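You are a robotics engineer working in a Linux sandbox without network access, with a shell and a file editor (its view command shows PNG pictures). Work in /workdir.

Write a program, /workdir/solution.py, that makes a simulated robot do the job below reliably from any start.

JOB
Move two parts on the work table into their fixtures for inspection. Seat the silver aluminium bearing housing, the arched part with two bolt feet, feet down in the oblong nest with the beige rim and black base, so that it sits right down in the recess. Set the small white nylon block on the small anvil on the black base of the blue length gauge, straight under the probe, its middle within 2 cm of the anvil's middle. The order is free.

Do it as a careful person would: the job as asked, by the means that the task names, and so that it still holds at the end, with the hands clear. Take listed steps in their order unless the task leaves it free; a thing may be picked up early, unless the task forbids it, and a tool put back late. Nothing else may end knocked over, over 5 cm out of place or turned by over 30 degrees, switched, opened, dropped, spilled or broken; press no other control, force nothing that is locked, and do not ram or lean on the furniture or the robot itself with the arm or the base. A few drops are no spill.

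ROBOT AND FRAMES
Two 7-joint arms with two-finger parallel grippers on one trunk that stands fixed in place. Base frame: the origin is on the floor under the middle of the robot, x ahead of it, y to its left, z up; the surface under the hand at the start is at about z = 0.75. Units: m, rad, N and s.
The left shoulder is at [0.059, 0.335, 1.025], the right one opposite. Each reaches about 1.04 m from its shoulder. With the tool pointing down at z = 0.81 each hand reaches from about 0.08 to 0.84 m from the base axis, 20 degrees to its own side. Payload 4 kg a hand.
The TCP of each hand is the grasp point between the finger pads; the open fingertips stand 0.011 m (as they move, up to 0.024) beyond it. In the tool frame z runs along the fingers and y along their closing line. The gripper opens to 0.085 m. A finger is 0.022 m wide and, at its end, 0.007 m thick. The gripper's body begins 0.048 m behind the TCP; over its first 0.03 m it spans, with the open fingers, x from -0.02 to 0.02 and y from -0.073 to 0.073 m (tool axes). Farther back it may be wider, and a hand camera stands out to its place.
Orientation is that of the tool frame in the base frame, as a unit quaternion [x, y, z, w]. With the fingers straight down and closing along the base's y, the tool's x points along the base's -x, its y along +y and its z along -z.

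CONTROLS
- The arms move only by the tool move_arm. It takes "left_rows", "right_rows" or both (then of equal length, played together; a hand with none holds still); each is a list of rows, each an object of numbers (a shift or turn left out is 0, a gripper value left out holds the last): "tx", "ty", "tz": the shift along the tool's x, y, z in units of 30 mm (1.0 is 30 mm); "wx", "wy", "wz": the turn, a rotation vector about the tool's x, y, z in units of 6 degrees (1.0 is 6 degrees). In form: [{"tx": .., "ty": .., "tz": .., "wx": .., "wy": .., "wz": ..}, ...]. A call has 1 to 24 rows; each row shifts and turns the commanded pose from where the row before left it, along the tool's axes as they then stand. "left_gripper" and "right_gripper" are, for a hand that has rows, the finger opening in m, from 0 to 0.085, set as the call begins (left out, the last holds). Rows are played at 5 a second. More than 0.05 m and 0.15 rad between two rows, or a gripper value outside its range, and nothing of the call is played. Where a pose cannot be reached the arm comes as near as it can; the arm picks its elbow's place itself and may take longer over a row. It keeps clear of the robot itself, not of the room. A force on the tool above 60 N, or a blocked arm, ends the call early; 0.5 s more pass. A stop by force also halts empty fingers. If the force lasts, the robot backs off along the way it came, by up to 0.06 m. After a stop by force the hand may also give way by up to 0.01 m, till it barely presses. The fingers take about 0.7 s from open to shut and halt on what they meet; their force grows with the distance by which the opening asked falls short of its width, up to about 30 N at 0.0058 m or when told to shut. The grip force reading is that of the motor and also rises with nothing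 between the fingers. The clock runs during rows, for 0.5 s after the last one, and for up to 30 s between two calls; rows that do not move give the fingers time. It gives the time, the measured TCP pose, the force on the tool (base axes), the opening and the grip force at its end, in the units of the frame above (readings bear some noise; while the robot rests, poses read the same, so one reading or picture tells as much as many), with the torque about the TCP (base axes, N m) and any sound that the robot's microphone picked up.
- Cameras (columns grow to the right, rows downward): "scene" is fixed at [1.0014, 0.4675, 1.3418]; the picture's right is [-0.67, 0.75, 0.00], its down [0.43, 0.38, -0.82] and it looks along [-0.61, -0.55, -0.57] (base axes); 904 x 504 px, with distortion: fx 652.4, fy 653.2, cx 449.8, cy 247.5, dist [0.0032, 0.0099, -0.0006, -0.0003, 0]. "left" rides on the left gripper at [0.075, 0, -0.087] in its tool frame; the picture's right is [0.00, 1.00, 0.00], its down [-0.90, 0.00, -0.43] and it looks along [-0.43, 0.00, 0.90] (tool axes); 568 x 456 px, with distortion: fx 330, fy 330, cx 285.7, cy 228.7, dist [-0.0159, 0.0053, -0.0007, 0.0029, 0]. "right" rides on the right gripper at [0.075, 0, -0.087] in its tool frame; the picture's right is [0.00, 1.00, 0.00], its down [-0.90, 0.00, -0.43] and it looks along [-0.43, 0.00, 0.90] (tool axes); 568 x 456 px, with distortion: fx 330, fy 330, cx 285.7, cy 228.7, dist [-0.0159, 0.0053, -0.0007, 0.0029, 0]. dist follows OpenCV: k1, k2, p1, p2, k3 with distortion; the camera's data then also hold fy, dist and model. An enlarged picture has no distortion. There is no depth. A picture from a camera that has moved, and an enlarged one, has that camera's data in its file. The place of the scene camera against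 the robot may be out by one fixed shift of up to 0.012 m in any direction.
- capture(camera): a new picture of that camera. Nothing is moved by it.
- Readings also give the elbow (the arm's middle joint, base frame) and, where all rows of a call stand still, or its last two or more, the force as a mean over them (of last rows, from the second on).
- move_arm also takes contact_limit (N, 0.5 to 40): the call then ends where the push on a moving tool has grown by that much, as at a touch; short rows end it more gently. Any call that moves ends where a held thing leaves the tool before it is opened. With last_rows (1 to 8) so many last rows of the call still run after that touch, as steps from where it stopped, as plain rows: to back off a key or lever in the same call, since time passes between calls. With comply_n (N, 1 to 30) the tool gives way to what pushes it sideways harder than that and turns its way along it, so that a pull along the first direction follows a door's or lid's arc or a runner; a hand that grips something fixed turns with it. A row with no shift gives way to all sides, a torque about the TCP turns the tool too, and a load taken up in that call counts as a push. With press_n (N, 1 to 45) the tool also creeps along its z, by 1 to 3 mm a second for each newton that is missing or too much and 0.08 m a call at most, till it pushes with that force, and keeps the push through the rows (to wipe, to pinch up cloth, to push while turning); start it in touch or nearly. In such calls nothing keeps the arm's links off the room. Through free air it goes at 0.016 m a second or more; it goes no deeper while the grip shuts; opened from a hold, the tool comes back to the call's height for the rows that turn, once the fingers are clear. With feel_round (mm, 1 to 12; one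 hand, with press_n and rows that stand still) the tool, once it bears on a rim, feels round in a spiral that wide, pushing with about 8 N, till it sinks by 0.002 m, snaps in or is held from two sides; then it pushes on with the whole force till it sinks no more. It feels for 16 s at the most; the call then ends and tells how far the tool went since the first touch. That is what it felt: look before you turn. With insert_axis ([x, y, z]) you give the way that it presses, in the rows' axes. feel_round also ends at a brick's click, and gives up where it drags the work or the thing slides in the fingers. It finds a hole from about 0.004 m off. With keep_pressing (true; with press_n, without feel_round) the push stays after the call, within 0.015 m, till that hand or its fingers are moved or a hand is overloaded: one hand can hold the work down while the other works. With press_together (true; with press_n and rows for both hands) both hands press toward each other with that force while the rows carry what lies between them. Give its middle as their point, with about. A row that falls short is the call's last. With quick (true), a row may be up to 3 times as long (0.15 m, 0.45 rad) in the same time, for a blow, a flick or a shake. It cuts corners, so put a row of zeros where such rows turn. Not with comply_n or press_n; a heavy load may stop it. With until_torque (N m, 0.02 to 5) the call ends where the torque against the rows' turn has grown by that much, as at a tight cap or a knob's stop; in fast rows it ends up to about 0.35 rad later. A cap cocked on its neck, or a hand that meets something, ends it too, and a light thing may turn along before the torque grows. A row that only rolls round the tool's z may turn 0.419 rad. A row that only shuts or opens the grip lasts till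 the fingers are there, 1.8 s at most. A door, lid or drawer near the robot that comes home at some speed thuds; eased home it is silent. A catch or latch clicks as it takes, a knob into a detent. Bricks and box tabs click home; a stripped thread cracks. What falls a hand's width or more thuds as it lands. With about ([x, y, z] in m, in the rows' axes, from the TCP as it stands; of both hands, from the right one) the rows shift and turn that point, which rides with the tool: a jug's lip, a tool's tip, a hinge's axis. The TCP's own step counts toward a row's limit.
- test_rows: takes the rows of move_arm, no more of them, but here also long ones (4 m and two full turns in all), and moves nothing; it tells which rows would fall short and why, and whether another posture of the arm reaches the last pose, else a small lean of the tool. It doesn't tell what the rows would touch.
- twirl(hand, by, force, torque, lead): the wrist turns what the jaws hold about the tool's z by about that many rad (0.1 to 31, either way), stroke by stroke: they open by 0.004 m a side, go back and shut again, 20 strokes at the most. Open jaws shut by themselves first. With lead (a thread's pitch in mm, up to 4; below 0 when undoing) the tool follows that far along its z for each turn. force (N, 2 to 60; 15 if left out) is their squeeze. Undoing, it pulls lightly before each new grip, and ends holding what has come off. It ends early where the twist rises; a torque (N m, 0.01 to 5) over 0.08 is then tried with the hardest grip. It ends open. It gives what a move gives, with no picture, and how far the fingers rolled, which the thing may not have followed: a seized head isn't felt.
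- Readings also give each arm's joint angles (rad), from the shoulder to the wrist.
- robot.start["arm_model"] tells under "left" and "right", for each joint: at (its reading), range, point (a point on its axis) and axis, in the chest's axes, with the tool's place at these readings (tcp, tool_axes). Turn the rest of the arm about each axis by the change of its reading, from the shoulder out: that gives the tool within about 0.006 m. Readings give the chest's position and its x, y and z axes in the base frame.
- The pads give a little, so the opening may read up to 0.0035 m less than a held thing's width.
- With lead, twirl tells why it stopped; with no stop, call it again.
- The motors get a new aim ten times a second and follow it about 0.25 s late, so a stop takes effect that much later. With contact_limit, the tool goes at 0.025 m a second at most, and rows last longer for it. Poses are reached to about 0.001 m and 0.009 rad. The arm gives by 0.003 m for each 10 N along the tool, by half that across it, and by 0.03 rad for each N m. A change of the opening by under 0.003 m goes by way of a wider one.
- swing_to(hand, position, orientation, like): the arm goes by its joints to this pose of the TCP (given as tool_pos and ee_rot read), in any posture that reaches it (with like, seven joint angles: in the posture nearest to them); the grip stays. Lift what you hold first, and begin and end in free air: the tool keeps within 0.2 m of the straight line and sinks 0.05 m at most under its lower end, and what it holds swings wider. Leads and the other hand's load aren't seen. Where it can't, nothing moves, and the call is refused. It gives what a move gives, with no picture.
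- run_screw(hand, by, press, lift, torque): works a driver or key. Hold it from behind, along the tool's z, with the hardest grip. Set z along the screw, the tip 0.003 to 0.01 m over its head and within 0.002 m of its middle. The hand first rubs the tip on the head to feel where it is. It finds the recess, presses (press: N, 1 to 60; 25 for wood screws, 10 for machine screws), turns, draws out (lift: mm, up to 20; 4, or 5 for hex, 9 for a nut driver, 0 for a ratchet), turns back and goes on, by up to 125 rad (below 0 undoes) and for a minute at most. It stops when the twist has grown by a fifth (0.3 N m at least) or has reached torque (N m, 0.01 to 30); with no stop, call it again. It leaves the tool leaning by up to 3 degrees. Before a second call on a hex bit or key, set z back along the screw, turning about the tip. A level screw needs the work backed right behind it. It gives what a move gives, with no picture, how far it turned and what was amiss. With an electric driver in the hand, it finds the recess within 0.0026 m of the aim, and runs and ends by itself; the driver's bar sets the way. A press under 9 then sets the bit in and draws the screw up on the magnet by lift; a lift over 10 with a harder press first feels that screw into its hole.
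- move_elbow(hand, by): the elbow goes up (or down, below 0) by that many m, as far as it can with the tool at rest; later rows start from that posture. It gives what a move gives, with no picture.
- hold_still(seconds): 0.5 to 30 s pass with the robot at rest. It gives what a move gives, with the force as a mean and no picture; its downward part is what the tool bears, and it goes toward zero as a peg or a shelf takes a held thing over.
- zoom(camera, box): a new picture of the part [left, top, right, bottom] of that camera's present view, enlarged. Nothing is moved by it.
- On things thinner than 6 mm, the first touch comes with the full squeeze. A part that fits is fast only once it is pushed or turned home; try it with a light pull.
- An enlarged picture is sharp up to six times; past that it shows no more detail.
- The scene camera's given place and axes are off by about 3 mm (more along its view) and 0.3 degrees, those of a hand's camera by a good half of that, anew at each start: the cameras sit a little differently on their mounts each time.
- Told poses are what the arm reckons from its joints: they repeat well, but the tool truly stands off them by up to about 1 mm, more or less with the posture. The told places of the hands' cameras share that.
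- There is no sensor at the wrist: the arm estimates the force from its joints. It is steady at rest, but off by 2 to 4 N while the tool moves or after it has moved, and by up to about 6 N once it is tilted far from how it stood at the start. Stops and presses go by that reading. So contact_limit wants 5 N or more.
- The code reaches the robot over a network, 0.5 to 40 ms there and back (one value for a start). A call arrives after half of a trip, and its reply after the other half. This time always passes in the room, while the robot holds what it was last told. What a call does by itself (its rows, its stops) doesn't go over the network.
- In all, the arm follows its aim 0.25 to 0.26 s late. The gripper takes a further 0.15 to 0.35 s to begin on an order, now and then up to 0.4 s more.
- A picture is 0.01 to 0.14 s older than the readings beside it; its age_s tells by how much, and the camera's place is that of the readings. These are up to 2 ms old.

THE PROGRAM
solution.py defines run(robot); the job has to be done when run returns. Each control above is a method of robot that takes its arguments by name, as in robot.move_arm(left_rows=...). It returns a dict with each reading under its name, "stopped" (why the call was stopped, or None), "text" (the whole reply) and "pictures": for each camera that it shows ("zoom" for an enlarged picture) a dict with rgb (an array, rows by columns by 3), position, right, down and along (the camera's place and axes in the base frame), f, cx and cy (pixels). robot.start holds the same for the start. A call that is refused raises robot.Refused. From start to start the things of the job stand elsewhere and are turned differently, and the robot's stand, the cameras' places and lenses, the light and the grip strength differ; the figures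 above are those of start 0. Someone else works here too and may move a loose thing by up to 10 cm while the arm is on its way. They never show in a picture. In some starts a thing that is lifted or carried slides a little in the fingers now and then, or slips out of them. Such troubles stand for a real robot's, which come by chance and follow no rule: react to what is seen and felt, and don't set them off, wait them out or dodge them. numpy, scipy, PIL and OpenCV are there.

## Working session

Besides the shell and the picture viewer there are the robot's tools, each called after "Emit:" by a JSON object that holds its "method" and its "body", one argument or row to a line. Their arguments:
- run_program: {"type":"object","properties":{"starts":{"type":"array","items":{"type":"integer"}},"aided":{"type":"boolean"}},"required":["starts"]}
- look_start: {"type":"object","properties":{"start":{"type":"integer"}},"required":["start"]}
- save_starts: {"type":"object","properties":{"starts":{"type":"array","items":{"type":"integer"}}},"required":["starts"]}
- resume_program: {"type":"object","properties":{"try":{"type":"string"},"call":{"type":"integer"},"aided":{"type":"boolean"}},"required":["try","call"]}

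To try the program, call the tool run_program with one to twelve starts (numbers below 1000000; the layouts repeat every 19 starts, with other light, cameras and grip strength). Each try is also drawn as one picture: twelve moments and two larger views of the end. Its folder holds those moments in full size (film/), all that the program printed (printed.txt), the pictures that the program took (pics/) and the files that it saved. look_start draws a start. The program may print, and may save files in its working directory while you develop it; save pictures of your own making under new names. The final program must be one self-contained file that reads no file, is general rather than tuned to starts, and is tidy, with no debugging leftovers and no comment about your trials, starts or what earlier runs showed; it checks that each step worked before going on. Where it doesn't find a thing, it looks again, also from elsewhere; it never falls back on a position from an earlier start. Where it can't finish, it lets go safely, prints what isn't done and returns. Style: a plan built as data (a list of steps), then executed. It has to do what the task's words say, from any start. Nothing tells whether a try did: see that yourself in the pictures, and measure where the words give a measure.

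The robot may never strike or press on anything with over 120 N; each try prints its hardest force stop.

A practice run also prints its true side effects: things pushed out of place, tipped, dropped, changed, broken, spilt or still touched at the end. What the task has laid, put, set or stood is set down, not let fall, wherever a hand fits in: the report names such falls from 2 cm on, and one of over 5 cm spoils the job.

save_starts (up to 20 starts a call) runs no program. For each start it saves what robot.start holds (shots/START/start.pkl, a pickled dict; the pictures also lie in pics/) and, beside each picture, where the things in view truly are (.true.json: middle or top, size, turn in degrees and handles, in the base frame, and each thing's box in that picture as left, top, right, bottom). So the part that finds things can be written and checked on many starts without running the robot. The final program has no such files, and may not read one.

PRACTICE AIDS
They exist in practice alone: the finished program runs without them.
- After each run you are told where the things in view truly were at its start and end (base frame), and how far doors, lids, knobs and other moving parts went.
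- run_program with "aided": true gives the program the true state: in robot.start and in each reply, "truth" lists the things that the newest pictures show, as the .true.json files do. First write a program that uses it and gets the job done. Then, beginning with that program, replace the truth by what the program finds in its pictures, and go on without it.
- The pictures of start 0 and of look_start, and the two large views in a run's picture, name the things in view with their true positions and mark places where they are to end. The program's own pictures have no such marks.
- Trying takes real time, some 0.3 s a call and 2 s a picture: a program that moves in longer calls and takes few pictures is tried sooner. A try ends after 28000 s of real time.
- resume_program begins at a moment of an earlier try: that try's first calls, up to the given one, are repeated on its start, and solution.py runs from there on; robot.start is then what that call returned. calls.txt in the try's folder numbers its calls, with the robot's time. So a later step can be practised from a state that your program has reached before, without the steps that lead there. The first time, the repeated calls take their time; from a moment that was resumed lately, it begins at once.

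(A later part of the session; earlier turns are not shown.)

Emit:
{"method": "run_program", "body": {
  "starts": [1910,1911,1912,1913,1914,1915,1916,1917,1918,1926]
}}

```text
start 1910: the program ran to its end; ended at 123 s after 85 calls; force stops 0; side effects: none; picture: runs/015_start1910/film.png
truly, at the start (base frame, m): aluminium bearing housing middle [0.598, 0.155, 0.775], turned 175.0 degrees; housing nest top [0.63, -0.17, 0.762], turned -90.0 degrees; housing nest middle [0.63, -0.17, 0.761], turned -90.0 degrees; white nylon block middle [0.874, 0.09, 0.758], turned 75.0 degrees; gauge anvil top [0.7, -0.335, 0.785], turned -90.0 degrees; gauge probe middle [0.7, -0.335, 0.975], slid to 0.0 (shut 0.0, open 0.11); white measure button middle [0.606, -0.37, 0.776], slid to -0.0 (shut 0.0, open 0.004); green wheel button middle [0.615, -0.495, 0.814], slid to -0.0 (shut 0.0, open 0.004); rusty spigot middle [0.73, 0.167, 0.765], turned -90.0 degrees; red stop button middle [0.615, -0.55, 0.814], slid to -0.0 (shut 0.0, open 0.004); steel spigot middle [0.72, -0.043, 0.765], turned -90.0 degrees
truly, at the end (base frame, m): aluminium bearing housing middle [0.63, -0.17, 0.787], turned 90.0 degrees; housing nest top [0.63, -0.17, 0.762], turned -90.0 degrees; housing nest middle [0.63, -0.17, 0.761], turned -90.0 degrees; white nylon block middle [0.701, -0.337, 0.793], turned 49.0 degrees; gauge anvil top [0.7, -0.335, 0.785], turned -90.0 degrees; rusty spigot middle [0.73, 0.167, 0.765], turned -90.0 degrees; green wheel button middle [0.615, -0.495, 0.814], slid to -0.0 (shut 0.0, open 0.004); gauge probe middle [0.7, -0.335, 0.975], slid to 0.0 (shut 0.0, open 0.11); red stop button middle [0.615, -0.55, 0.814], slid to -0.0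 (shut 0.0, open 0.004); steel spigot middle [0.72, -0.043, 0.765], turned -90.0 degrees; white measure button middle [0.606, -0.37, 0.776], slid to -0.0 (shut 0.0, open 0.004); blue cycle button middle [0.615, -0.605, 0.814], slid to -0.0 (shut 0.0, open 0.004); hatch switch middle [0.615, -0.675, 0.822], turned to 0.0 degrees (shut 0.0, open 90.0)
truly, parts that move: gauge probe slides from 0 (shut) to 110 (open) mm: 0 at the start, 0 to 0 on the way, 0 at the end; white measure button slides from 0 (shut) to 4 (open) mm: -0 at the start, -0 to -0 on the way, -0 at the end; green wheel button slides from 0 (shut) to 4 (open) mm: -0 at the start, -0 to -0 on the way, -0 at the end; red stop button slides from 0 (shut) to 4 (open) mm: -0 at the start, -0 to -0 on the way, -0 at the end; blue cycle button slides from 0 (shut) to 4 (open) mm: -0 at the start, -0 to -0 on the way, -0 at the end; hatch switch turns from 0 (shut) to 90 (open) degrees: 0 at the start, 0 to 0 on the way, 0 at the end; yellow reset button slides from 0 (shut) to 4 (open) mm: -0 at the start, -0 to -0 on the way, -0 at the end; main switch turns from 0 (shut) to 90 (open) degrees: 90 at the start, 90 to 90 on the way, 90 at the end
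Trying to seat the bearing housing in the nest: stopped in row 5 (left hand): the held thing left the tool; the commanded pose is now the measured one
Done: take the spare arm out of the way
Done: find the nest and the gauge
Done: set the nylon block on the anvil
Done: seat the bearing housing in the nest
Done: take the hand clear

start 1911: the program ran to its end; ended at 108 s after 76 calls; force stops 0; side effects: none; picture: runs/015_start1911/film.png
truly, at the start (base frame, m): aluminium bearing housing middle [0.752, 0.255, 0.775], turned -18.0 degrees; housing nest top [0.68, -0.02, 0.762], turned -90.0 degrees; housing nest middle [0.68, -0.02, 0.761], turned -90.0 degrees; white nylon block middle [0.923, 0.076, 0.758], turned -85.0 degrees; gauge anvil top [0.75, -0.185, 0.785], turned -90.0 degrees; gauge probe middle [0.75, -0.185, 0.975], slid to 0.0 (shut 0.0, open 0.11); first table drawer middle [0.47, 0.616, 0.63], slid to 0.0 (shut 0.0, open 0.34); white measure button middle [0.656, -0.22, 0.776], slid to -0.0 (shut 0.0, open 0.004)
truly, at the end (base frame, m): aluminium bearing housing middle [0.68, -0.02, 0.787], turned -90.0 degrees; housing nest top [0.68, -0.02, 0.762], turned -90.0 degrees; housing nest middle [0.68, -0.02, 0.761], turned -90.0 degrees; white nylon block middle [0.75, -0.186, 0.793], turned -122.0 degrees; gauge anvil top [0.75, -0.185, 0.785], turned -90.0 degrees; gauge probe middle [0.75, -0.185, 0.975], slid to 0.0 (shut 0.0, open 0.11); steel spigot middle [0.802, 0.14, 0.765], turned -90.0 degrees; hatch switch middle [0.665, -0.525, 0.822], turned to 0.0 degrees (shut 0.0, open 90.0); green wheel button middle [0.665, -0.345, 0.814], slid to -0.0 (shut 0.0, open 0.004)
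truly, parts that move: gauge probe slides from 0 (shut) to 110 (open) mm: 0 at the start, 0 to 0 on the way, 0 at the end; first table drawer slides from 0 (shut) to 340 (open) mm: 0 at the start, 0 to 0 on the way, 0 at the end; white measure button slides from 0 (shut) to 4 (open) mm: -0 at the start, -0 to -0 on the way, -0 at the end; blue cycle button slides from 0 (shut) to 4 (open) mm: -0 at the start, -0 to -0 on the way, -0 at the end; hatch switch turns from 0 (shut) to 90 (open) degrees: 0 at the start, 0 to 0 on the way, 0 at the end; red stop button slides from 0 (shut) to 4 (open) mm: -0 at the start, -0 to -0 on the way, -0 at the end; green wheel button slides from 0 (shut) to 4 (open) mm: -0 at the start, -0 to -0 on the way, -0 at the end; yellow reset button slides from 0 (shut) to 4 (open) mm: -0 at the start, -0 to -0 on the way, -0 at the end
Trying to seat the bearing housing in the nest: the bearing housing is no longer where it was
Done: take the spare arm out of the way
Done: find the nest and the gauge
Done: set the nylon block on the anvil
Done: seat the bearing housing in the nest
Done: take the hand clear

start 1912: the program ran to its end; ended at 114 s after 72 calls; force stops 0; side effects: none; picture: runs/015_start1912/film.png
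truly, at the start (base frame, m): aluminium bearing housing middle [0.578, 0.3, 0.775], turned 112.0 degrees; housing nest top [0.63, -0.02, 0.762], turned -90.0 degrees; housing nest middle [0.63, -0.02, 0.761], turned -90.0 degrees; white nylon block middle [0.885, 0.221, 0.758], turned 151.0 degrees; gauge anvil top [0.7, -0.185, 0.785], turned -90.0 degrees; gauge probe middle [0.7, -0.185, 0.975], slid to 0.0 (shut 0.0, open 0.11); white measure button middle [0.606, -0.22, 0.776], slid to -0.0 (shut 0.0, open 0.004); rusty spigot middle [0.73, 0.297, 0.765], turned -90.0 degrees; green wheel button middle [0.615, -0.345, 0.814], slid to -0.0 (shut 0.0, open 0.004); steel spigot middle [0.72, 0.087, 0.765], turned -90.0 degrees; red stop button middle [0.615, -0.4, 0.814], slid to -0.0 (shut 0.0, open 0.004); steel spigot middle [0.772, 0.572, 0.783], turned -90.0 degrees
truly, at the end (base frame, m): aluminium bearing housing middle [0.63, -0.02, 0.787], turned 90.0 degrees; housing nest top [0.63, -0.02, 0.762], turned -90.0 degrees; housing nest middle [0.63, -0.02, 0.761], turned -90.0 degrees; white nylon block middle [0.701, -0.185, 0.793], turned 146.0 degrees; gauge anvil top [0.7, -0.185, 0.785], turned -90.0 degrees; gauge probe middle [0.7, -0.185, 0.975], slid to 0.0 (shut 0.0, open 0.11); steel spigot middle [0.72, 0.087, 0.765], turned -90.0 degrees; hatch switch middle [0.615, -0.525, 0.822], turned to 0.0 degrees (shut 0.0, open 90.0); green wheel button middle [0.615, -0.345, 0.814], slid to -0.0 (shut 0.0, open 0.004); chuck switch middle [0.615, -0.605, 0.822], turned to 0.0 degrees (shut 0.0, open 90.0); rusty spigot middle [0.73, 0.297, 0.765], turned -90.0 degrees; yellow reset button middle [0.674, -0.455, 0.814], slid to -0.0 (shut 0.0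, open 0.004)
truly, parts that move: gauge probe slides from 0 (shut) to 110 (open) mm: 0 at the start, 0 to 0 on the way, 0 at the end; white measure button slides from 0 (shut) to 4 (open) mm: -0 at the start, -0 to -0 on the way, -0 at the end; green wheel button slides from 0 (shut) to 4 (open) mm: -0 at the start, -0 to -0 on the way, -0 at the end; red stop button slides from 0 (shut) to 4 (open) mm: -0 at the start, -0 to -0 on the way, -0 at the end; blue cycle button slides from 0 (shut) to 4 (open) mm: -0 at the start, -0 to -0 on the way, -0 at the end; hatch switch turns from 0 (shut) to 90 (open) degrees: 0 at the start, 0 to 0 on the way, 0 at the end; chuck switch turns from 0 (shut) to 90 (open) degrees: 0 at the start, 0 to 0 on the way, 0 at the end; yellow reset button slides from 0 (shut) to 4 (open) mm: -0 at the start, -0 to -0 on the way, -0 at the end
Done: take the spare arm out of the way
Done: find the nest and the gauge
Done: set the nylon block on the anvil
Done: seat the bearing housing in the nest
Done: take the hand clear

start 1913: the program ran to its end; ended at 107 s after 70 calls; force stops 0; side effects: none; picture: runs/015_start1913/film.png
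truly, at the start (base frame, m): aluminium bearing housing middle [0.564, 0.25, 0.775], turned 104.0 degrees; housing nest top [0.63, -0.02, 0.762], turned -90.0 degrees; housing nest middle [0.63, -0.02, 0.761], turned -90.0 degrees; white nylon block middle [0.914, 0.136, 0.758], turned 81.0 degrees; gauge anvil top [0.7, -0.185, 0.785], turned -90.0 degrees; gauge probe middle [0.7, -0.185, 0.975], slid to 0.0 (shut 0.0, open 0.11); white measure button middle [0.606, -0.22, 0.776], slid to -0.0 (shut 0.0, open 0.004); green wheel button middle [0.615, -0.345, 0.814], slid to -0.0 (shut 0.0, open 0.004); red stop button middle [0.615, -0.4, 0.814], slid to -0.0 (shut 0.0, open 0.004); rusty spigot middle [0.73, 0.298, 0.765], turned -90.0 degrees; blue cycle button middle [0.615, -0.455, 0.814], slid to -0.0 (shut 0.0, open 0.004); steel spigot middle [0.72, 0.088, 0.765], turned -90.0 degrees; yellow reset button middle [0.674, -0.455, 0.814], slid to -0.0 (shut 0.0, open 0.004); hatch switch middle [0.615, -0.525, 0.822], turned to 0.0 degrees (shut 0.0, open 90.0)
truly, at the end (base frame, m): aluminium bearing housing middle [0.63, -0.02, 0.787], turned 90.0 degrees; housing nest top [0.63, -0.02, 0.762], turned -90.0 degrees; housing nest middle [0.63, -0.02, 0.761], turned -90.0 degrees; white nylon block middle [0.702, -0.185, 0.793], turned 57.0 degrees; gauge anvil top [0.7, -0.185, 0.785], turned -90.0 degrees; gauge probe middle [0.7, -0.185, 0.975], slid to 0.0 (shut 0.0, open 0.11); steel spigot middle [0.72, 0.088, 0.765], turned -90.0 degrees; blue cycle button middle [0.615, -0.455, 0.814], slid to -0.0 (shut 0.0, open 0.004); hatch switch middle [0.615, -0.525, 0.822], turned to 0.0 degrees (shut 0.0, open 90.0); green wheel button middle [0.615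, -0.345, 0.814], slid to -0.0 (shut 0.0, open 0.004); chuck switch middle [0.615, -0.605, 0.822], turned to 0.0 degrees (shut 0.0, open 90.0); rusty spigot middle [0.73, 0.298, 0.765], turned -90.0 degrees; yellow reset button middle [0.674, -0.455, 0.814], slid to -0.0 (shut 0.0, open 0.004)
truly, parts that move: gauge probe slides from 0 (shut) to 110 (open) mm: 0 at the start, 0 to 0 on the way, 0 at the end; white measure button slides from 0 (shut) to 4 (open) mm: -0 at the start, -0 to -0 on the way, -0 at the end; green wheel button slides from 0 (shut) to 4 (open) mm: -0 at the start, -0 to -0 on the way, -0 at the end; red stop button slides from 0 (shut) to 4 (open) mm: -0 at the start, -0 to -0 on the way, -0 at the end; blue cycle button slides from 0 (shut) to 4 (open) mm: -0 at the start, -0 to -0 on the way, -0 at the end; yellow reset button slides from 0 (shut) to 4 (open) mm: -0 at the start, -0 to -0 on the way, -0 at the end; hatch switch turns from 0 (shut) to 90 (open) degrees: 0 at the start, 0 to 0 on the way, 0 at the end; chuck switch turns from 0 (shut) to 90 (open) degrees: 0 at the start, 0 to 0 on the way, 0 at the end
Done: take the spare arm out of the way
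Done: find the nest and the gauge
Done: set the nylon block on the anvil
Done: seat the bearing housing in the nest
Done: take the hand clear

start 1914: the program ran to its end; ended at 159 s after 98 calls; force stops 0; side effects: none; picture: runs/015_start1914/film.png
truly, at the start (base frame, m): aluminium bearing housing middle [0.682, 0.215, 0.775], turned -173.0 degrees; housing nest top [0.68, -0.07, 0.762], turned -90.0 degrees; housing nest middle [0.68, -0.07, 0.761], turned -90.0 degrees; white nylon block middle [0.771, 0.31, 0.758], turned -177.0 degrees; gauge anvil top [0.75, -0.235, 0.785], turned -90.0 degrees; gauge probe middle [0.75, -0.235, 0.975], slid to 0.0 (shut 0.0, open 0.11); white measure button middle [0.656, -0.27, 0.776], slid to -0.0 (shut 0.0, open 0.004); rusty spigot middle [0.637, 0.3, 0.765], turned -90.0 degrees; green wheel button middle [0.665, -0.395, 0.814], slid to -0.0 (shut 0.0, open 0.004); steel spigot middle [0.627, 0.09, 0.765], turned -90.0 degrees; red stop button middle [0.665, -0.45, 0.814], slid to -0.0 (shut 0.0, open 0.004)
truly, at the end (base frame, m): aluminium bearing housing middle [0.68, -0.07, 0.787], turned 90.0 degrees; housing nest top [0.68, -0.07, 0.762], turned -90.0 degrees; housing nest middle [0.68, -0.07, 0.761], turned -90.0 degrees; white nylon block middle [0.752, -0.236, 0.793], turned -125.0 degrees; gauge anvil top [0.75, -0.235, 0.785], turned -90.0 degrees; steel spigot middle [0.627, 0.09, 0.765], turned -90.0 degrees; rusty spigot middle [0.637, 0.3, 0.765], turned -90.0 degrees; red stop button middle [0.665, -0.45, 0.814], slid to -0.0 (shut 0.0, open 0.004); green wheel button middle [0.665, -0.395, 0.814], slid to -0.0 (shut 0.0, open 0.004); blue cycle button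 middle [0.665, -0.505, 0.814], slid to -0.0 (shut 0.0, open 0.004); hatch switch middle [0.665, -0.575, 0.822], turned to 0.0 degrees (shut 0.0, open 90.0)
truly, parts that move: gauge probe slides from 0 (shut) to 110 (open) mm: 0 at the start, 0 to 0 on the way, 0 at the end; white measure button slides from 0 (shut) to 4 (open) mm: -0 at the start, -0 to -0 on the way, -0 at the end; green wheel button slides from 0 (shut) to 4 (open) mm: -0 at the start, -0 to -0 on the way, -0 at the end; red stop button slides from 0 (shut) to 4 (open) mm: -0 at the start, -0 to -0 on the way, -0 at the end; blue cycle button slides from 0 (shut) to 4 (open) mm: -0 at the start, -0 to -0 on the way, -0 at the end; hatch switch turns from 0 (shut) to 90 (open) degrees: 0 at the start, 0 to 0 on the way, 0 at the end; second table drawer slides from 0 (shut) to 340 (open) mm: 0 at the start, 0 to 0 on the way, 0 at the end; yellow reset button slides from 0 (shut) to 4 (open) mm: -0 at the start, -0 to -0 on the way, -0 at the end
Trying to set the nylon block on the anvil: the nylon block is no longer where it was
Trying to set the nylon block on the anvil: the block has to be grasped anew to pass under the probe
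Done: take the spare arm out of the way
Done: find the nest and the gauge
Done: set the nylon block on the anvil
Done: seat the bearing housing in the nest
Done: take the hand clear

start 1915: the program ran to its end; ended at 105 s after 72 calls; force stops 0; side effects: none; picture: runs/015_start1915/film.png
truly, at the start (base frame, m): aluminium bearing housing middle [0.526, 0.109, 0.775], turned 77.0 degrees; housing nest top [0.58, -0.07, 0.762], turned -90.0 degrees; housing nest middle [0.58, -0.07, 0.761], turned -90.0 degrees; white nylon block middle [0.804, -0.053, 0.758], turned 65.0 degrees; gauge anvil top [0.65, -0.235, 0.785], turned -90.0 degrees; gauge probe middle [0.65, -0.235, 0.975], slid to 0.0 (shut 0.0, open 0.11); steel spigot middle [0.594, 0.09, 0.765], turned -90.0 degrees; rusty spigot middle [0.604, 0.3, 0.765], turned -90.0 degrees; green wheel button middle [0.565, -0.395, 0.814], slid to -0.0 (shut 0.0, open 0.004); white measure button middle [0.556, -0.27, 0.776], slid to -0.0 (shut 0.0, open 0.004); red stop button middle [0.565, -0.45, 0.814], slid to -0.0 (shut 0.0, open 0.004); blue cycle button middle [0.565, -0.505, 0.814], slid to -0.0 (shut 0.0, open 0.004); yellow reset button middle [0.624, -0.505, 0.814], slid to -0.0 (shut 0.0, open 0.004); hatch switch middle [0.565, -0.575, 0.822], turned to 0.0 degrees (shut 0.0, open 90.0); main switch middle [0.662, -0.575, 0.821], turned to 90.0 degrees (shut 0.0, open 90.0)
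truly, at the end (base frame, m): aluminium bearing housing middle [0.58, -0.07, 0.787], turned 90.0 degrees; housing nest top [0.58, -0.07, 0.762], turned -90.0 degrees; housing nest middle [0.58, -0.07, 0.761], turned -90.0 degrees; white nylon block middle [0.653, -0.235, 0.793], turned 51.0 degrees; gauge anvil top [0.65, -0.235, 0.785], turned -90.0 degrees; steel spigot middle [0.594, 0.09, 0.765], turned -90.0 degrees; red stop button middle [0.565, -0.45, 0.814], slid to -0.0 (shut 0.0, open 0.004); green wheel button middle [0.565, -0.395, 0.814], slid to -0.0 (shut 0.0, open 0.004); blue cycle button middle [0.565, -0.505, 0.814], slid to -0.0 (shut 0.0, open 0.004); gauge probe middle [0.65, -0.235, 0.975], slid to 0.0 (shut 0.0, open 0.11); hatch switch middle [0.565, -0.575, 0.822], turned to 0.0 degrees (shut 0.0, open 90.0); yellow reset button middle [0.624, -0.505, 0.814], slid to -0.0 (shut 0.0, open 0.004); chuck switch middle [0.565, -0.655, 0.822], turned to 0.0 degrees (shut 0.0, open 90.0); white measure button middle [0.556, -0.27, 0.776], slid to -0.0 (shut 0.0, open 0.004); main switch middle [0.662, -0.575, 0.821], turned to 90.0 degrees (shut 0.0, open 90.0)
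truly, parts that move: gauge probe slides from 0 (shut) to 110 (open) mm: 0 at the start, 0 to 0 on the way, 0 at the end; green wheel button slides from 0 (shut) to 4 (open) mm: -0 at the start, -0 to -0 on the way, -0 at the end; white measure button slides from 0 (shut) to 4 (open) mm: -0 at the start, -0 to -0 on the way, -0 at the end; red stop button slides from 0 (shut) to 4 (open) mm: -0 at the start, -0 to -0 on the way, -0 at the end; blue cycle button slides from 0 (shut) to 4 (open) mm: -0 at the start, -0 to -0 on the way, -0 at the end; yellow reset button slides from 0 (shut) to 4 (open) mm: -0 at the start, -0 to -0 on the way, -0 at the end; hatch switch turns from 0 (shut) to 90 (open) degrees: 0 at the start, 0 to 0 on the way, 0 at the end; main switch turns from 0 (shut) to 90 (open) degrees: 90 at the start, 90 to 90 on the way, 90 at the end
Done: take the spare arm out of the way
Done: find the nest and the gauge
Done: set the nylon block on the anvil
Done: seat the bearing housing in the nest
Done: take the hand clear

start 1916: the program ran to its end; ended at 139 s after 94 calls; force stops 0; side effects: none; picture: runs/015_start1916/film.png
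truly, at the start (base frame, m): aluminium bearing housing middle [0.587, 0.145, 0.775], turned 157.0 degrees; housing nest top [0.58, -0.22, 0.762], turned -90.0 degrees; housing nest middle [0.58, -0.22, 0.761], turned -90.0 degrees; white nylon block middle [0.955, 0.005, 0.758], turned 99.0 degrees; gauge anvil top [0.65, -0.385, 0.785], turned -90.0 degrees; gauge probe middle [0.65, -0.385, 0.975], slid to 0.0 (shut 0.0, open 0.11); white measure button middle [0.556, -0.42, 0.776], slid to -0.0 (shut 0.0, open 0.004); rusty spigot middle [0.68, 0.05, 0.765], turned -90.0 degrees; green wheel button middle [0.565, -0.545, 0.814], slid to -0.0 (shut 0.0, open 0.004); steel spigot middle [0.67, -0.16, 0.765], turned -90.0 degrees; red stop button middle [0.565, -0.6, 0.814], slid to -0.0 (shut 0.0, open 0.004); steel spigot middle [0.722, 0.325, 0.783], turned -90.0 degrees
truly, at the end (base frame, m): aluminium bearing housing middle [0.58, -0.22, 0.787], turned 90.0 degrees; housing nest top [0.58, -0.22, 0.762], turned -90.0 degrees; housing nest middle [0.58, -0.22, 0.761], turned -90.0 degrees; white nylon block middle [0.654, -0.386, 0.793], turned 45.0 degrees; gauge anvil top [0.65, -0.385, 0.785], turned -90.0 degrees; gauge probe middle [0.65, -0.385, 0.975], slid to 0.0 (shut 0.0, open 0.11); rusty spigot middle [0.68, 0.05, 0.765], turned -90.0 degrees; green wheel button middle [0.565, -0.545, 0.814], slid to -0.0 (shut 0.0, open 0.004); white measure button middle [0.556, -0.42, 0.776], slid to -0.0 (shut 0.0, open 0.004); red stop button middle [0.565, -0.6, 0.814], slid to -0.0 (shut 0.0, open 0.004); blue cycle button middle [0.565, -0.655, 0.814], slid to -0.0 (shut 0.0, open 0.004); steel spigot middle [0.722, 0.325, 0.783], turned -90.0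 degrees; steel spigot middle [0.67, -0.16, 0.765], turned -90.0 degrees; hatch switch middle [0.565, -0.725, 0.822], turned to 0.0 degrees (shut 0.0, open 90.0); yellow reset button middle [0.624, -0.655, 0.814], slid to -0.0 (shut 0.0, open 0.004)
truly, parts that move: gauge probe slides from 0 (shut) to 110 (open) mm: 0 at the start, 0 to 0 on the way, 0 at the end; white measure button slides from 0 (shut) to 4 (open) mm: -0 at the start, -0 to -0 on the way, -0 at the end; green wheel button slides from 0 (shut) to 4 (open) mm: -0 at the start, -0 to -0 on the way, -0 at the end; red stop button slides from 0 (shut) to 4 (open) mm: -0 at the start, -0 to -0 on the way, -0 at the end; hatch switch turns from 0 (shut) to 90 (open) degrees: 0 at the start, 0 to 0 on the way, 0 at the end; yellow reset button slides from 0 (shut) to 4 (open) mm: -0 at the start, -0 to -0 on the way, -0 at the end; main switch turns from 0 (shut) to 90 (open) degrees: 90 at the start, 90 to 90 on the way, 90 at the end; emergency stop button slides from 0 (shut) to 8 (open) mm: 0 at the start, 0 to 0 on the way, 0 at the end
Trying to set the nylon block on the anvil: the fingers don't hold the nylon block by its sides
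Trying to seat the bearing housing in the nest: the bearing housing is no longer where it was
Done: take the spare arm out of the way
Done: find the nest and the gauge
Done: set the nylon block on the anvil
Done: seat the bearing housing in the nest
Done: take the hand clear

start 1917: the program ran to its end; ended at 120 s after 73 calls; force stops 0; side effects: none; picture: runs/015_start1917/film.png
truly, at the start (base frame, m): aluminium bearing housing middle [0.516, 0.26, 0.775], turned -150.0 degrees; housing nest top [0.58, -0.07, 0.762], turned -90.0 degrees; housing nest middle [0.58, -0.07, 0.761], turned -90.0 degrees; white nylon block middle [0.853, 0.052, 0.758], turned 14.0 degrees; gauge anvil top [0.65, -0.235, 0.785], turned -90.0 degrees; gauge probe middle [0.65, -0.235, 0.975], slid to 0.0 (shut 0.0, open 0.11); rusty spigot middle [0.68, 0.232, 0.765], turned -90.0 degrees; white measure button middle [0.556, -0.27, 0.776], slid to -0.0 (shut 0.0, open 0.004); green wheel button middle [0.565, -0.395, 0.814], slid to -0.0 (shut 0.0, open 0.004); red stop button middle [0.565, -0.45, 0.814], slid to -0.0 (shut 0.0, open 0.004); steel spigot middle [0.67, 0.022, 0.765], turned -90.0 degrees; blue cycle button middle [0.565, -0.505, 0.814], slid to -0.0 (shut 0.0, open 0.004); steel spigot middle [0.722, 0.507, 0.783], turned -90.0 degrees; yellow reset button middle [0.624, -0.505, 0.814], slid to -0.0 (shut 0.0, open 0.004); brass spigot middle [0.79, 0.507, 0.783], turned -90.0 degrees; steel spigot middle [0.722, 0.579, 0.783], turned -90.0 degrees
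truly, at the end (base frame, m): aluminium bearing housing middle [0.58, -0.07, 0.787], turned 90.0 degrees; housing nest top [0.58, -0.07, 0.762], turned -90.0 degrees; housing nest middle [0.58, -0.07, 0.761], turned -90.0 degrees; white nylon block middle [0.651, -0.235, 0.793], turned -40.0 degrees; gauge anvil top [0.65, -0.235, 0.785], turned -90.0 degrees; red stop button middle [0.565, -0.45, 0.814], slid to -0.0 (shut 0.0, open 0.004); blue cycle button middle [0.565, -0.505, 0.814], slid to -0.0 (shut 0.0, open 0.004); green wheel button middle [0.565, -0.395, 0.814], slid to -0.0 (shut 0.0, open 0.004); steel spigot middle [0.67, 0.022, 0.765], turned -90.0 degrees; hatch switch middle [0.565, -0.575, 0.822], turned to 0.0 degrees (shut 0.0, open 90.0); gauge probe middle [0.65, -0.235, 0.975], slid to 0.0 (shut 0.0, open 0.11); rusty spigot middle [0.68, 0.232, 0.765], turned -90.0 degrees; yellow reset button middle [0.624, -0.505, 0.814], slid to -0.0 (shut 0.0, open 0.004); chuck switch middle [0.565, -0.655, 0.822], turned to 0.0 degrees (shut 0.0, open 90.0); white measure button middle [0.556, -0.27, 0.776], slid to -0.0 (shut 0.0, open 0.004); main switch middle [0.662, -0.575, 0.821], turned to 90.0 degrees (shut 0.0, open 90.0)
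truly, parts that move: gauge probe slides from 0 (shut) to 110 (open) mm: 0 at the start, 0 to 0 on the way, 0 at the end; white measure button slides from 0 (shut) to 4 (open) mm: -0 at the start, -0 to -0 on the way, -0 at the end; green wheel button slides from 0 (shut) to 4 (open) mm: -0 at the start, -0 to -0 on the way, -0 at the end; red stop button slides from 0 (shut) to 4 (open) mm: -0 at the start, -0 to -0 on the way, -0 at the end; blue cycle button slides from 0 (shut) to 4 (open) mm: -0 at the start, -0 to -0 on the way, -0 at the end; yellow reset button slides from 0 (shut) to 4 (open) mm: -0 at the start, -0 to -0 on the way, -0 at the end; hatch switch turns from 0 (shut) to 90 (open) degrees: 0 at the start, 0 to 0 on the way, 0 at the end; chuck switch turns from 0 (shut) to 90 (open) degrees: 0 at the start, 0 to 0 on the way, 0 at the end
Done: take the spare arm out of the way
Done: find the nest and the gauge
Done: set the nylon block on the anvil
Done: seat the bearing housing in the nest
Done: take the hand clear

start 1918: the program ran to its end; ended at 106 s after 70 calls; force stops 0; side effects: none; picture: runs/015_start1918/film.png
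truly, at the start (base frame, m): aluminium bearing housing middle [0.55, 0.229, 0.775], turned -177.0 degrees; housing nest top [0.63, -0.02, 0.762], turned -90.0 degrees; housing nest middle [0.63, -0.02, 0.761], turned -90.0 degrees; white nylon block middle [0.97, 0.279, 0.758], turned 72.0 degrees; gauge anvil top [0.7, -0.185, 0.785], turned -90.0 degrees; gauge probe middle [0.7, -0.185, 0.975], slid to 0.0 (shut 0.0, open 0.11); rusty spigot middle [0.621, 0.35, 0.765], turned -90.0 degrees; white measure button middle [0.606, -0.22, 0.776], slid to -0.0 (shut 0.0, open 0.004); steel spigot middle [0.611, 0.14, 0.765], turned -90.0 degrees; red stop button middle [0.615, -0.4, 0.814], slid to -0.0 (shut 0.0, open 0.004); blue cycle button middle [0.615, -0.455, 0.814], slid to -0.0 (shut 0.0, open 0.004); yellow reset button middle [0.674, -0.455, 0.814], slid to -0.0 (shut 0.0, open 0.004)
truly, at the end (base frame, m): aluminium bearing housing middle [0.63, -0.02, 0.787], turned 90.0 degrees; housing nest top [0.63, -0.02, 0.762], turned -90.0 degrees; housing nest middle [0.63, -0.02, 0.761], turned -90.0 degrees; white nylon block middle [0.702, -0.186, 0.793], turned 57.0 degrees; gauge anvil top [0.7, -0.185, 0.785], turned -90.0 degrees; steel spigot middle [0.611, 0.14, 0.765], turned -90.0 degrees; gauge probe middle [0.7, -0.185, 0.975], slid to 0.0 (shut 0.0, open 0.11); blue cycle button middle [0.615, -0.455, 0.814], slid to -0.0 (shut 0.0, open 0.004); hatch switch middle [0.615, -0.525, 0.822], turned to 0.0 degrees (shut 0.0, open 90.0); green wheel button middle [0.615, -0.345, 0.814], slid to -0.0 (shut 0.0, open 0.004); chuck switch middle [0.615, -0.605, 0.822], turned to 0.0 degrees (shut 0.0, open 90.0); rusty spigot middle [0.621, 0.35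, 0.765], turned -90.0 degrees; yellow reset button middle [0.674, -0.455, 0.814], slid to -0.0 (shut 0.0, open 0.004)
truly, parts that move: gauge probe slides from 0 (shut) to 110 (open) mm: 0 at the start, 0 to 0 on the way, 0 at the end; white measure button slides from 0 (shut) to 4 (open) mm: -0 at the start, -0 to -0 on the way, -0 at the end; red stop button slides from 0 (shut) to 4 (open) mm: -0 at the start, -0 to -0 on the way, -0 at the end; blue cycle button slides from 0 (shut) to 4 (open) mm: -0 at the start, -0 to -0 on the way, -0 at the end; yellow reset button slides from 0 (shut) to 4 (open) mm: -0 at the start, -0 to -0 on the way, -0 at the end; hatch switch turns from 0 (shut) to 90 (open) degrees: 0 at the start, 0 to 0 on the way, 0 at the end; chuck switch turns from 0 (shut) to 90 (open) degrees: 0 at the start, 0 to 0 on the way, 0 at the end; green wheel button slides from 0 (shut) to 4 (open) mm: -0 at the start, -0 to -0 on the way, -0 at the end
Done: take the spare arm out of the way
Done: find the nest and the gauge
Done: set the nylon block on the anvil
Done: seat the bearing housing in the nest
Done: take the hand clear

start 1926: the program ran to its end; ended at 104 s after 70 calls; force stops 0; side effects: none; picture: runs/015_start1926/film.png
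truly, at the start (base frame, m): aluminium bearing housing middle [0.602, 0.161, 0.775], turned -169.0 degrees; housing nest top [0.63, -0.12, 0.762], turned -90.0 degrees; housing nest middle [0.63, -0.12, 0.761], turned -90.0 degrees; white nylon block middle [0.829, -0.12, 0.758], turned -39.0 degrees; gauge anvil top [0.7, -0.285, 0.785], turned -90.0 degrees; gauge probe middle [0.7, -0.285, 0.975], slid to 0.0 (shut 0.0, open 0.11); white measure button middle [0.606, -0.32, 0.776], slid to -0.0 (shut 0.0, open 0.004); green wheel button middle [0.615, -0.445, 0.814], slid to -0.0 (shut 0.0, open 0.004); red stop button middle [0.615, -0.5, 0.814], slid to -0.0 (shut 0.0, open 0.004); steel spigot middle [0.72, 0.005, 0.765], turned -90.0 degrees; blue cycle button middle [0.615, -0.555, 0.814], slid to -0.0 (shut 0.0, open 0.004); rusty spigot middle [0.73, 0.215, 0.765], turned -90.0 degrees; yellow reset button middle [0.674, -0.555, 0.814], slid to -0.0 (shut 0.0, open 0.004); hatch switch middle [0.615, -0.625, 0.822], turned to 0.0 degrees (shut 0.0, open 90.0); chuck switch middle [0.615, -0.705, 0.822], turned to 0.0 degrees (shut 0.0, open 90.0)
truly, at the end (base frame, m): aluminium bearing housing middle [0.63, -0.12, 0.787], turned 90.0 degrees; housing nest top [0.63, -0.12, 0.762], turned -90.0 degrees; housing nest middle [0.63, -0.12, 0.761], turned -90.0 degrees; white nylon block middle [0.7, -0.285, 0.793], turned -38.0 degrees; gauge anvil top [0.7, -0.285, 0.785], turned -90.0 degrees; steel spigot middle [0.72, 0.005, 0.765], turned -90.0 degrees; red stop button middle [0.615, -0.5, 0.814], slid to -0.0 (shut 0.0, open 0.004); rusty spigot middle [0.73, 0.215, 0.765], turned -90.0 degrees; blue cycle button middle [0.615, -0.555, 0.814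], slid to -0.0 (shut 0.0, open 0.004); gauge probe middle [0.7, -0.285, 0.975], slid to 0.0 (shut 0.0, open 0.11); hatch switch middle [0.615, -0.625, 0.822], turned to 0.0 degrees (shut 0.0, open 90.0); white measure button middle [0.606, -0.32, 0.776], slid to -0.0 (shut 0.0, open 0.004); yellow reset button middle [0.674, -0.555, 0.814], slid to -0.0 (shut 0.0, open 0.004)
truly, parts that move: gauge probe slides from 0 (shut) to 110 (open) mm: 0 at the start, 0 to 0 on the way, 0 at the end; white measure button slides from 0 (shut) to 4 (open) mm: -0 at the start, -0 to -0 on the way, -0 at the end; green wheel button slides from 0 (shut) to 4 (open) mm: -0 at the start, -0 to -0 on the way, -0 at the end; red stop button slides from 0 (shut) to 4 (open) mm: -0 at the start, -0 to -0 on the way, -0 at the end; blue cycle button slides from 0 (shut) to 4 (open) mm: -0 at the start, -0 to -0 on the way, -0 at the end; yellow reset button slides from 0 (shut) to 4 (open) mm: -0 at the start, -0 to -0 on the way, -0 at the end; hatch switch turns from 0 (shut) to 90 (open) degrees: 0 at the start, 0 to 0 on the way, 0 at the end; chuck switch turns from 0 (shut) to 90 (open) degrees: 0 at the start, 0 to 0 on the way, 0 at the end
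Done: take the spare arm out of the way
Done: find the nest and the gauge
Done: set the nylon block on the anvil
Done: seat the bearing housing in the nest
Done: take the hand clear
```

View /workdir/runs/015_start1910/film.png

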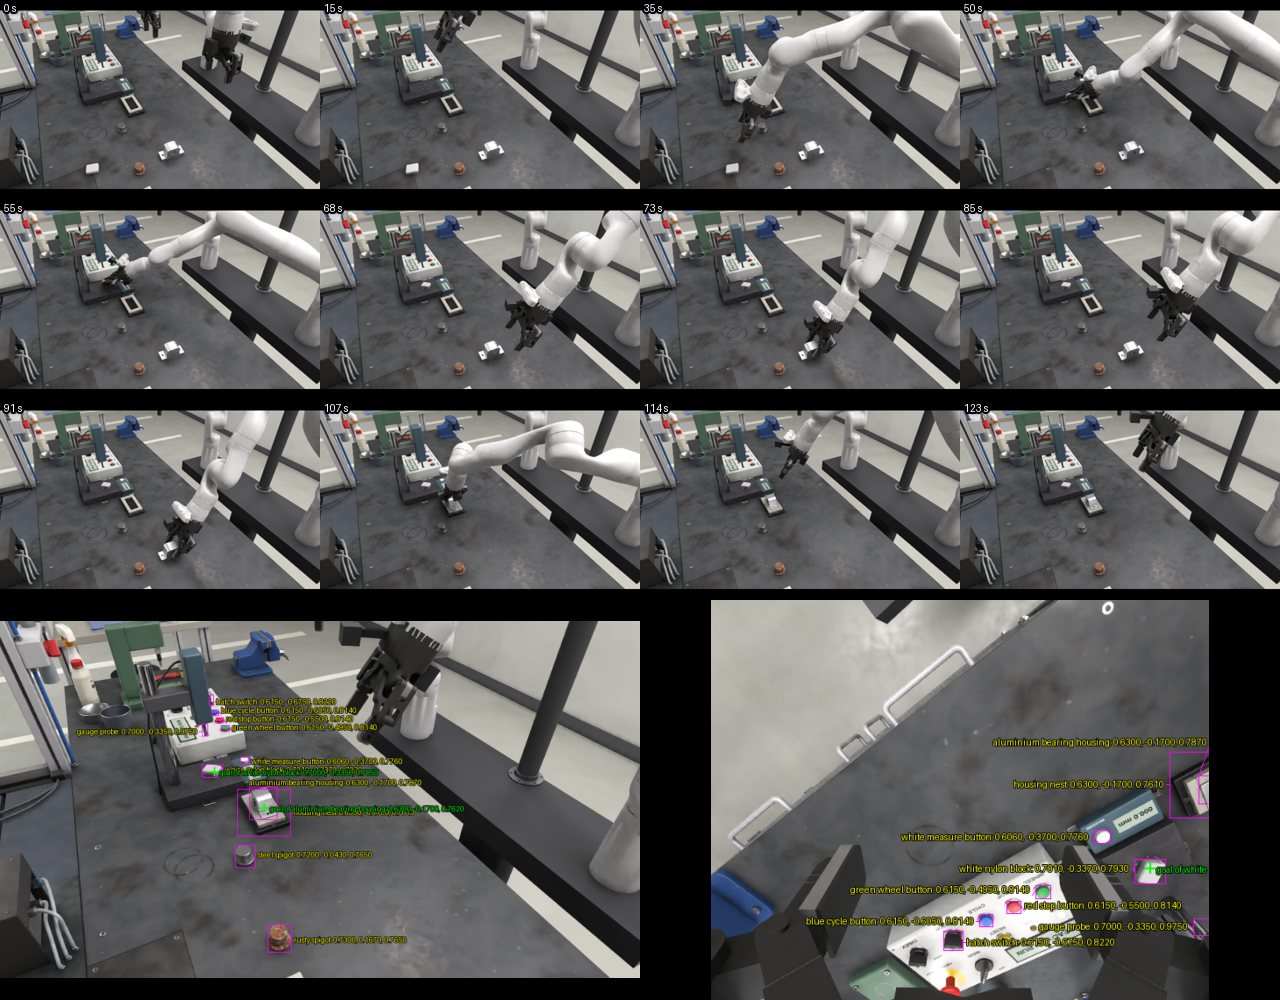

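```bash
cd /workdir; cmp solution.py runs/015_start1926/solution.py && echo "solution.py is the tested file"; grep -n 'truth\|open(\|pickle\|sleep' solution.py; python3 - <<'E'
import glob,cv2,numpy as np
r=[]
for f in sorted(glob.glob('runs/015_start1916/pics/*left.png'))[8:14]:
    im=cv2.resize(cv2.convertScaleAbs(cv2.imread(f)[130:456,120:450],alpha=1.3),None,fx=.8,fy=.8)
    cv2.putText(im,f.split('/')[-1][:3],(4,16),0,.55,(0,255,255),1); r.append(im)
cv2.imwrite('dev/c.png',np.hstack(r))
E
```

```text
solution.py is the tested file
```

View /workdir/dev/c.png

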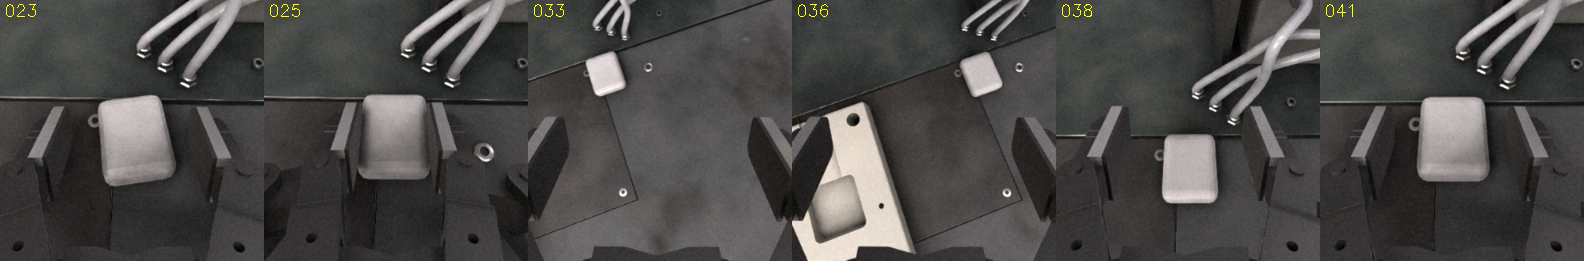

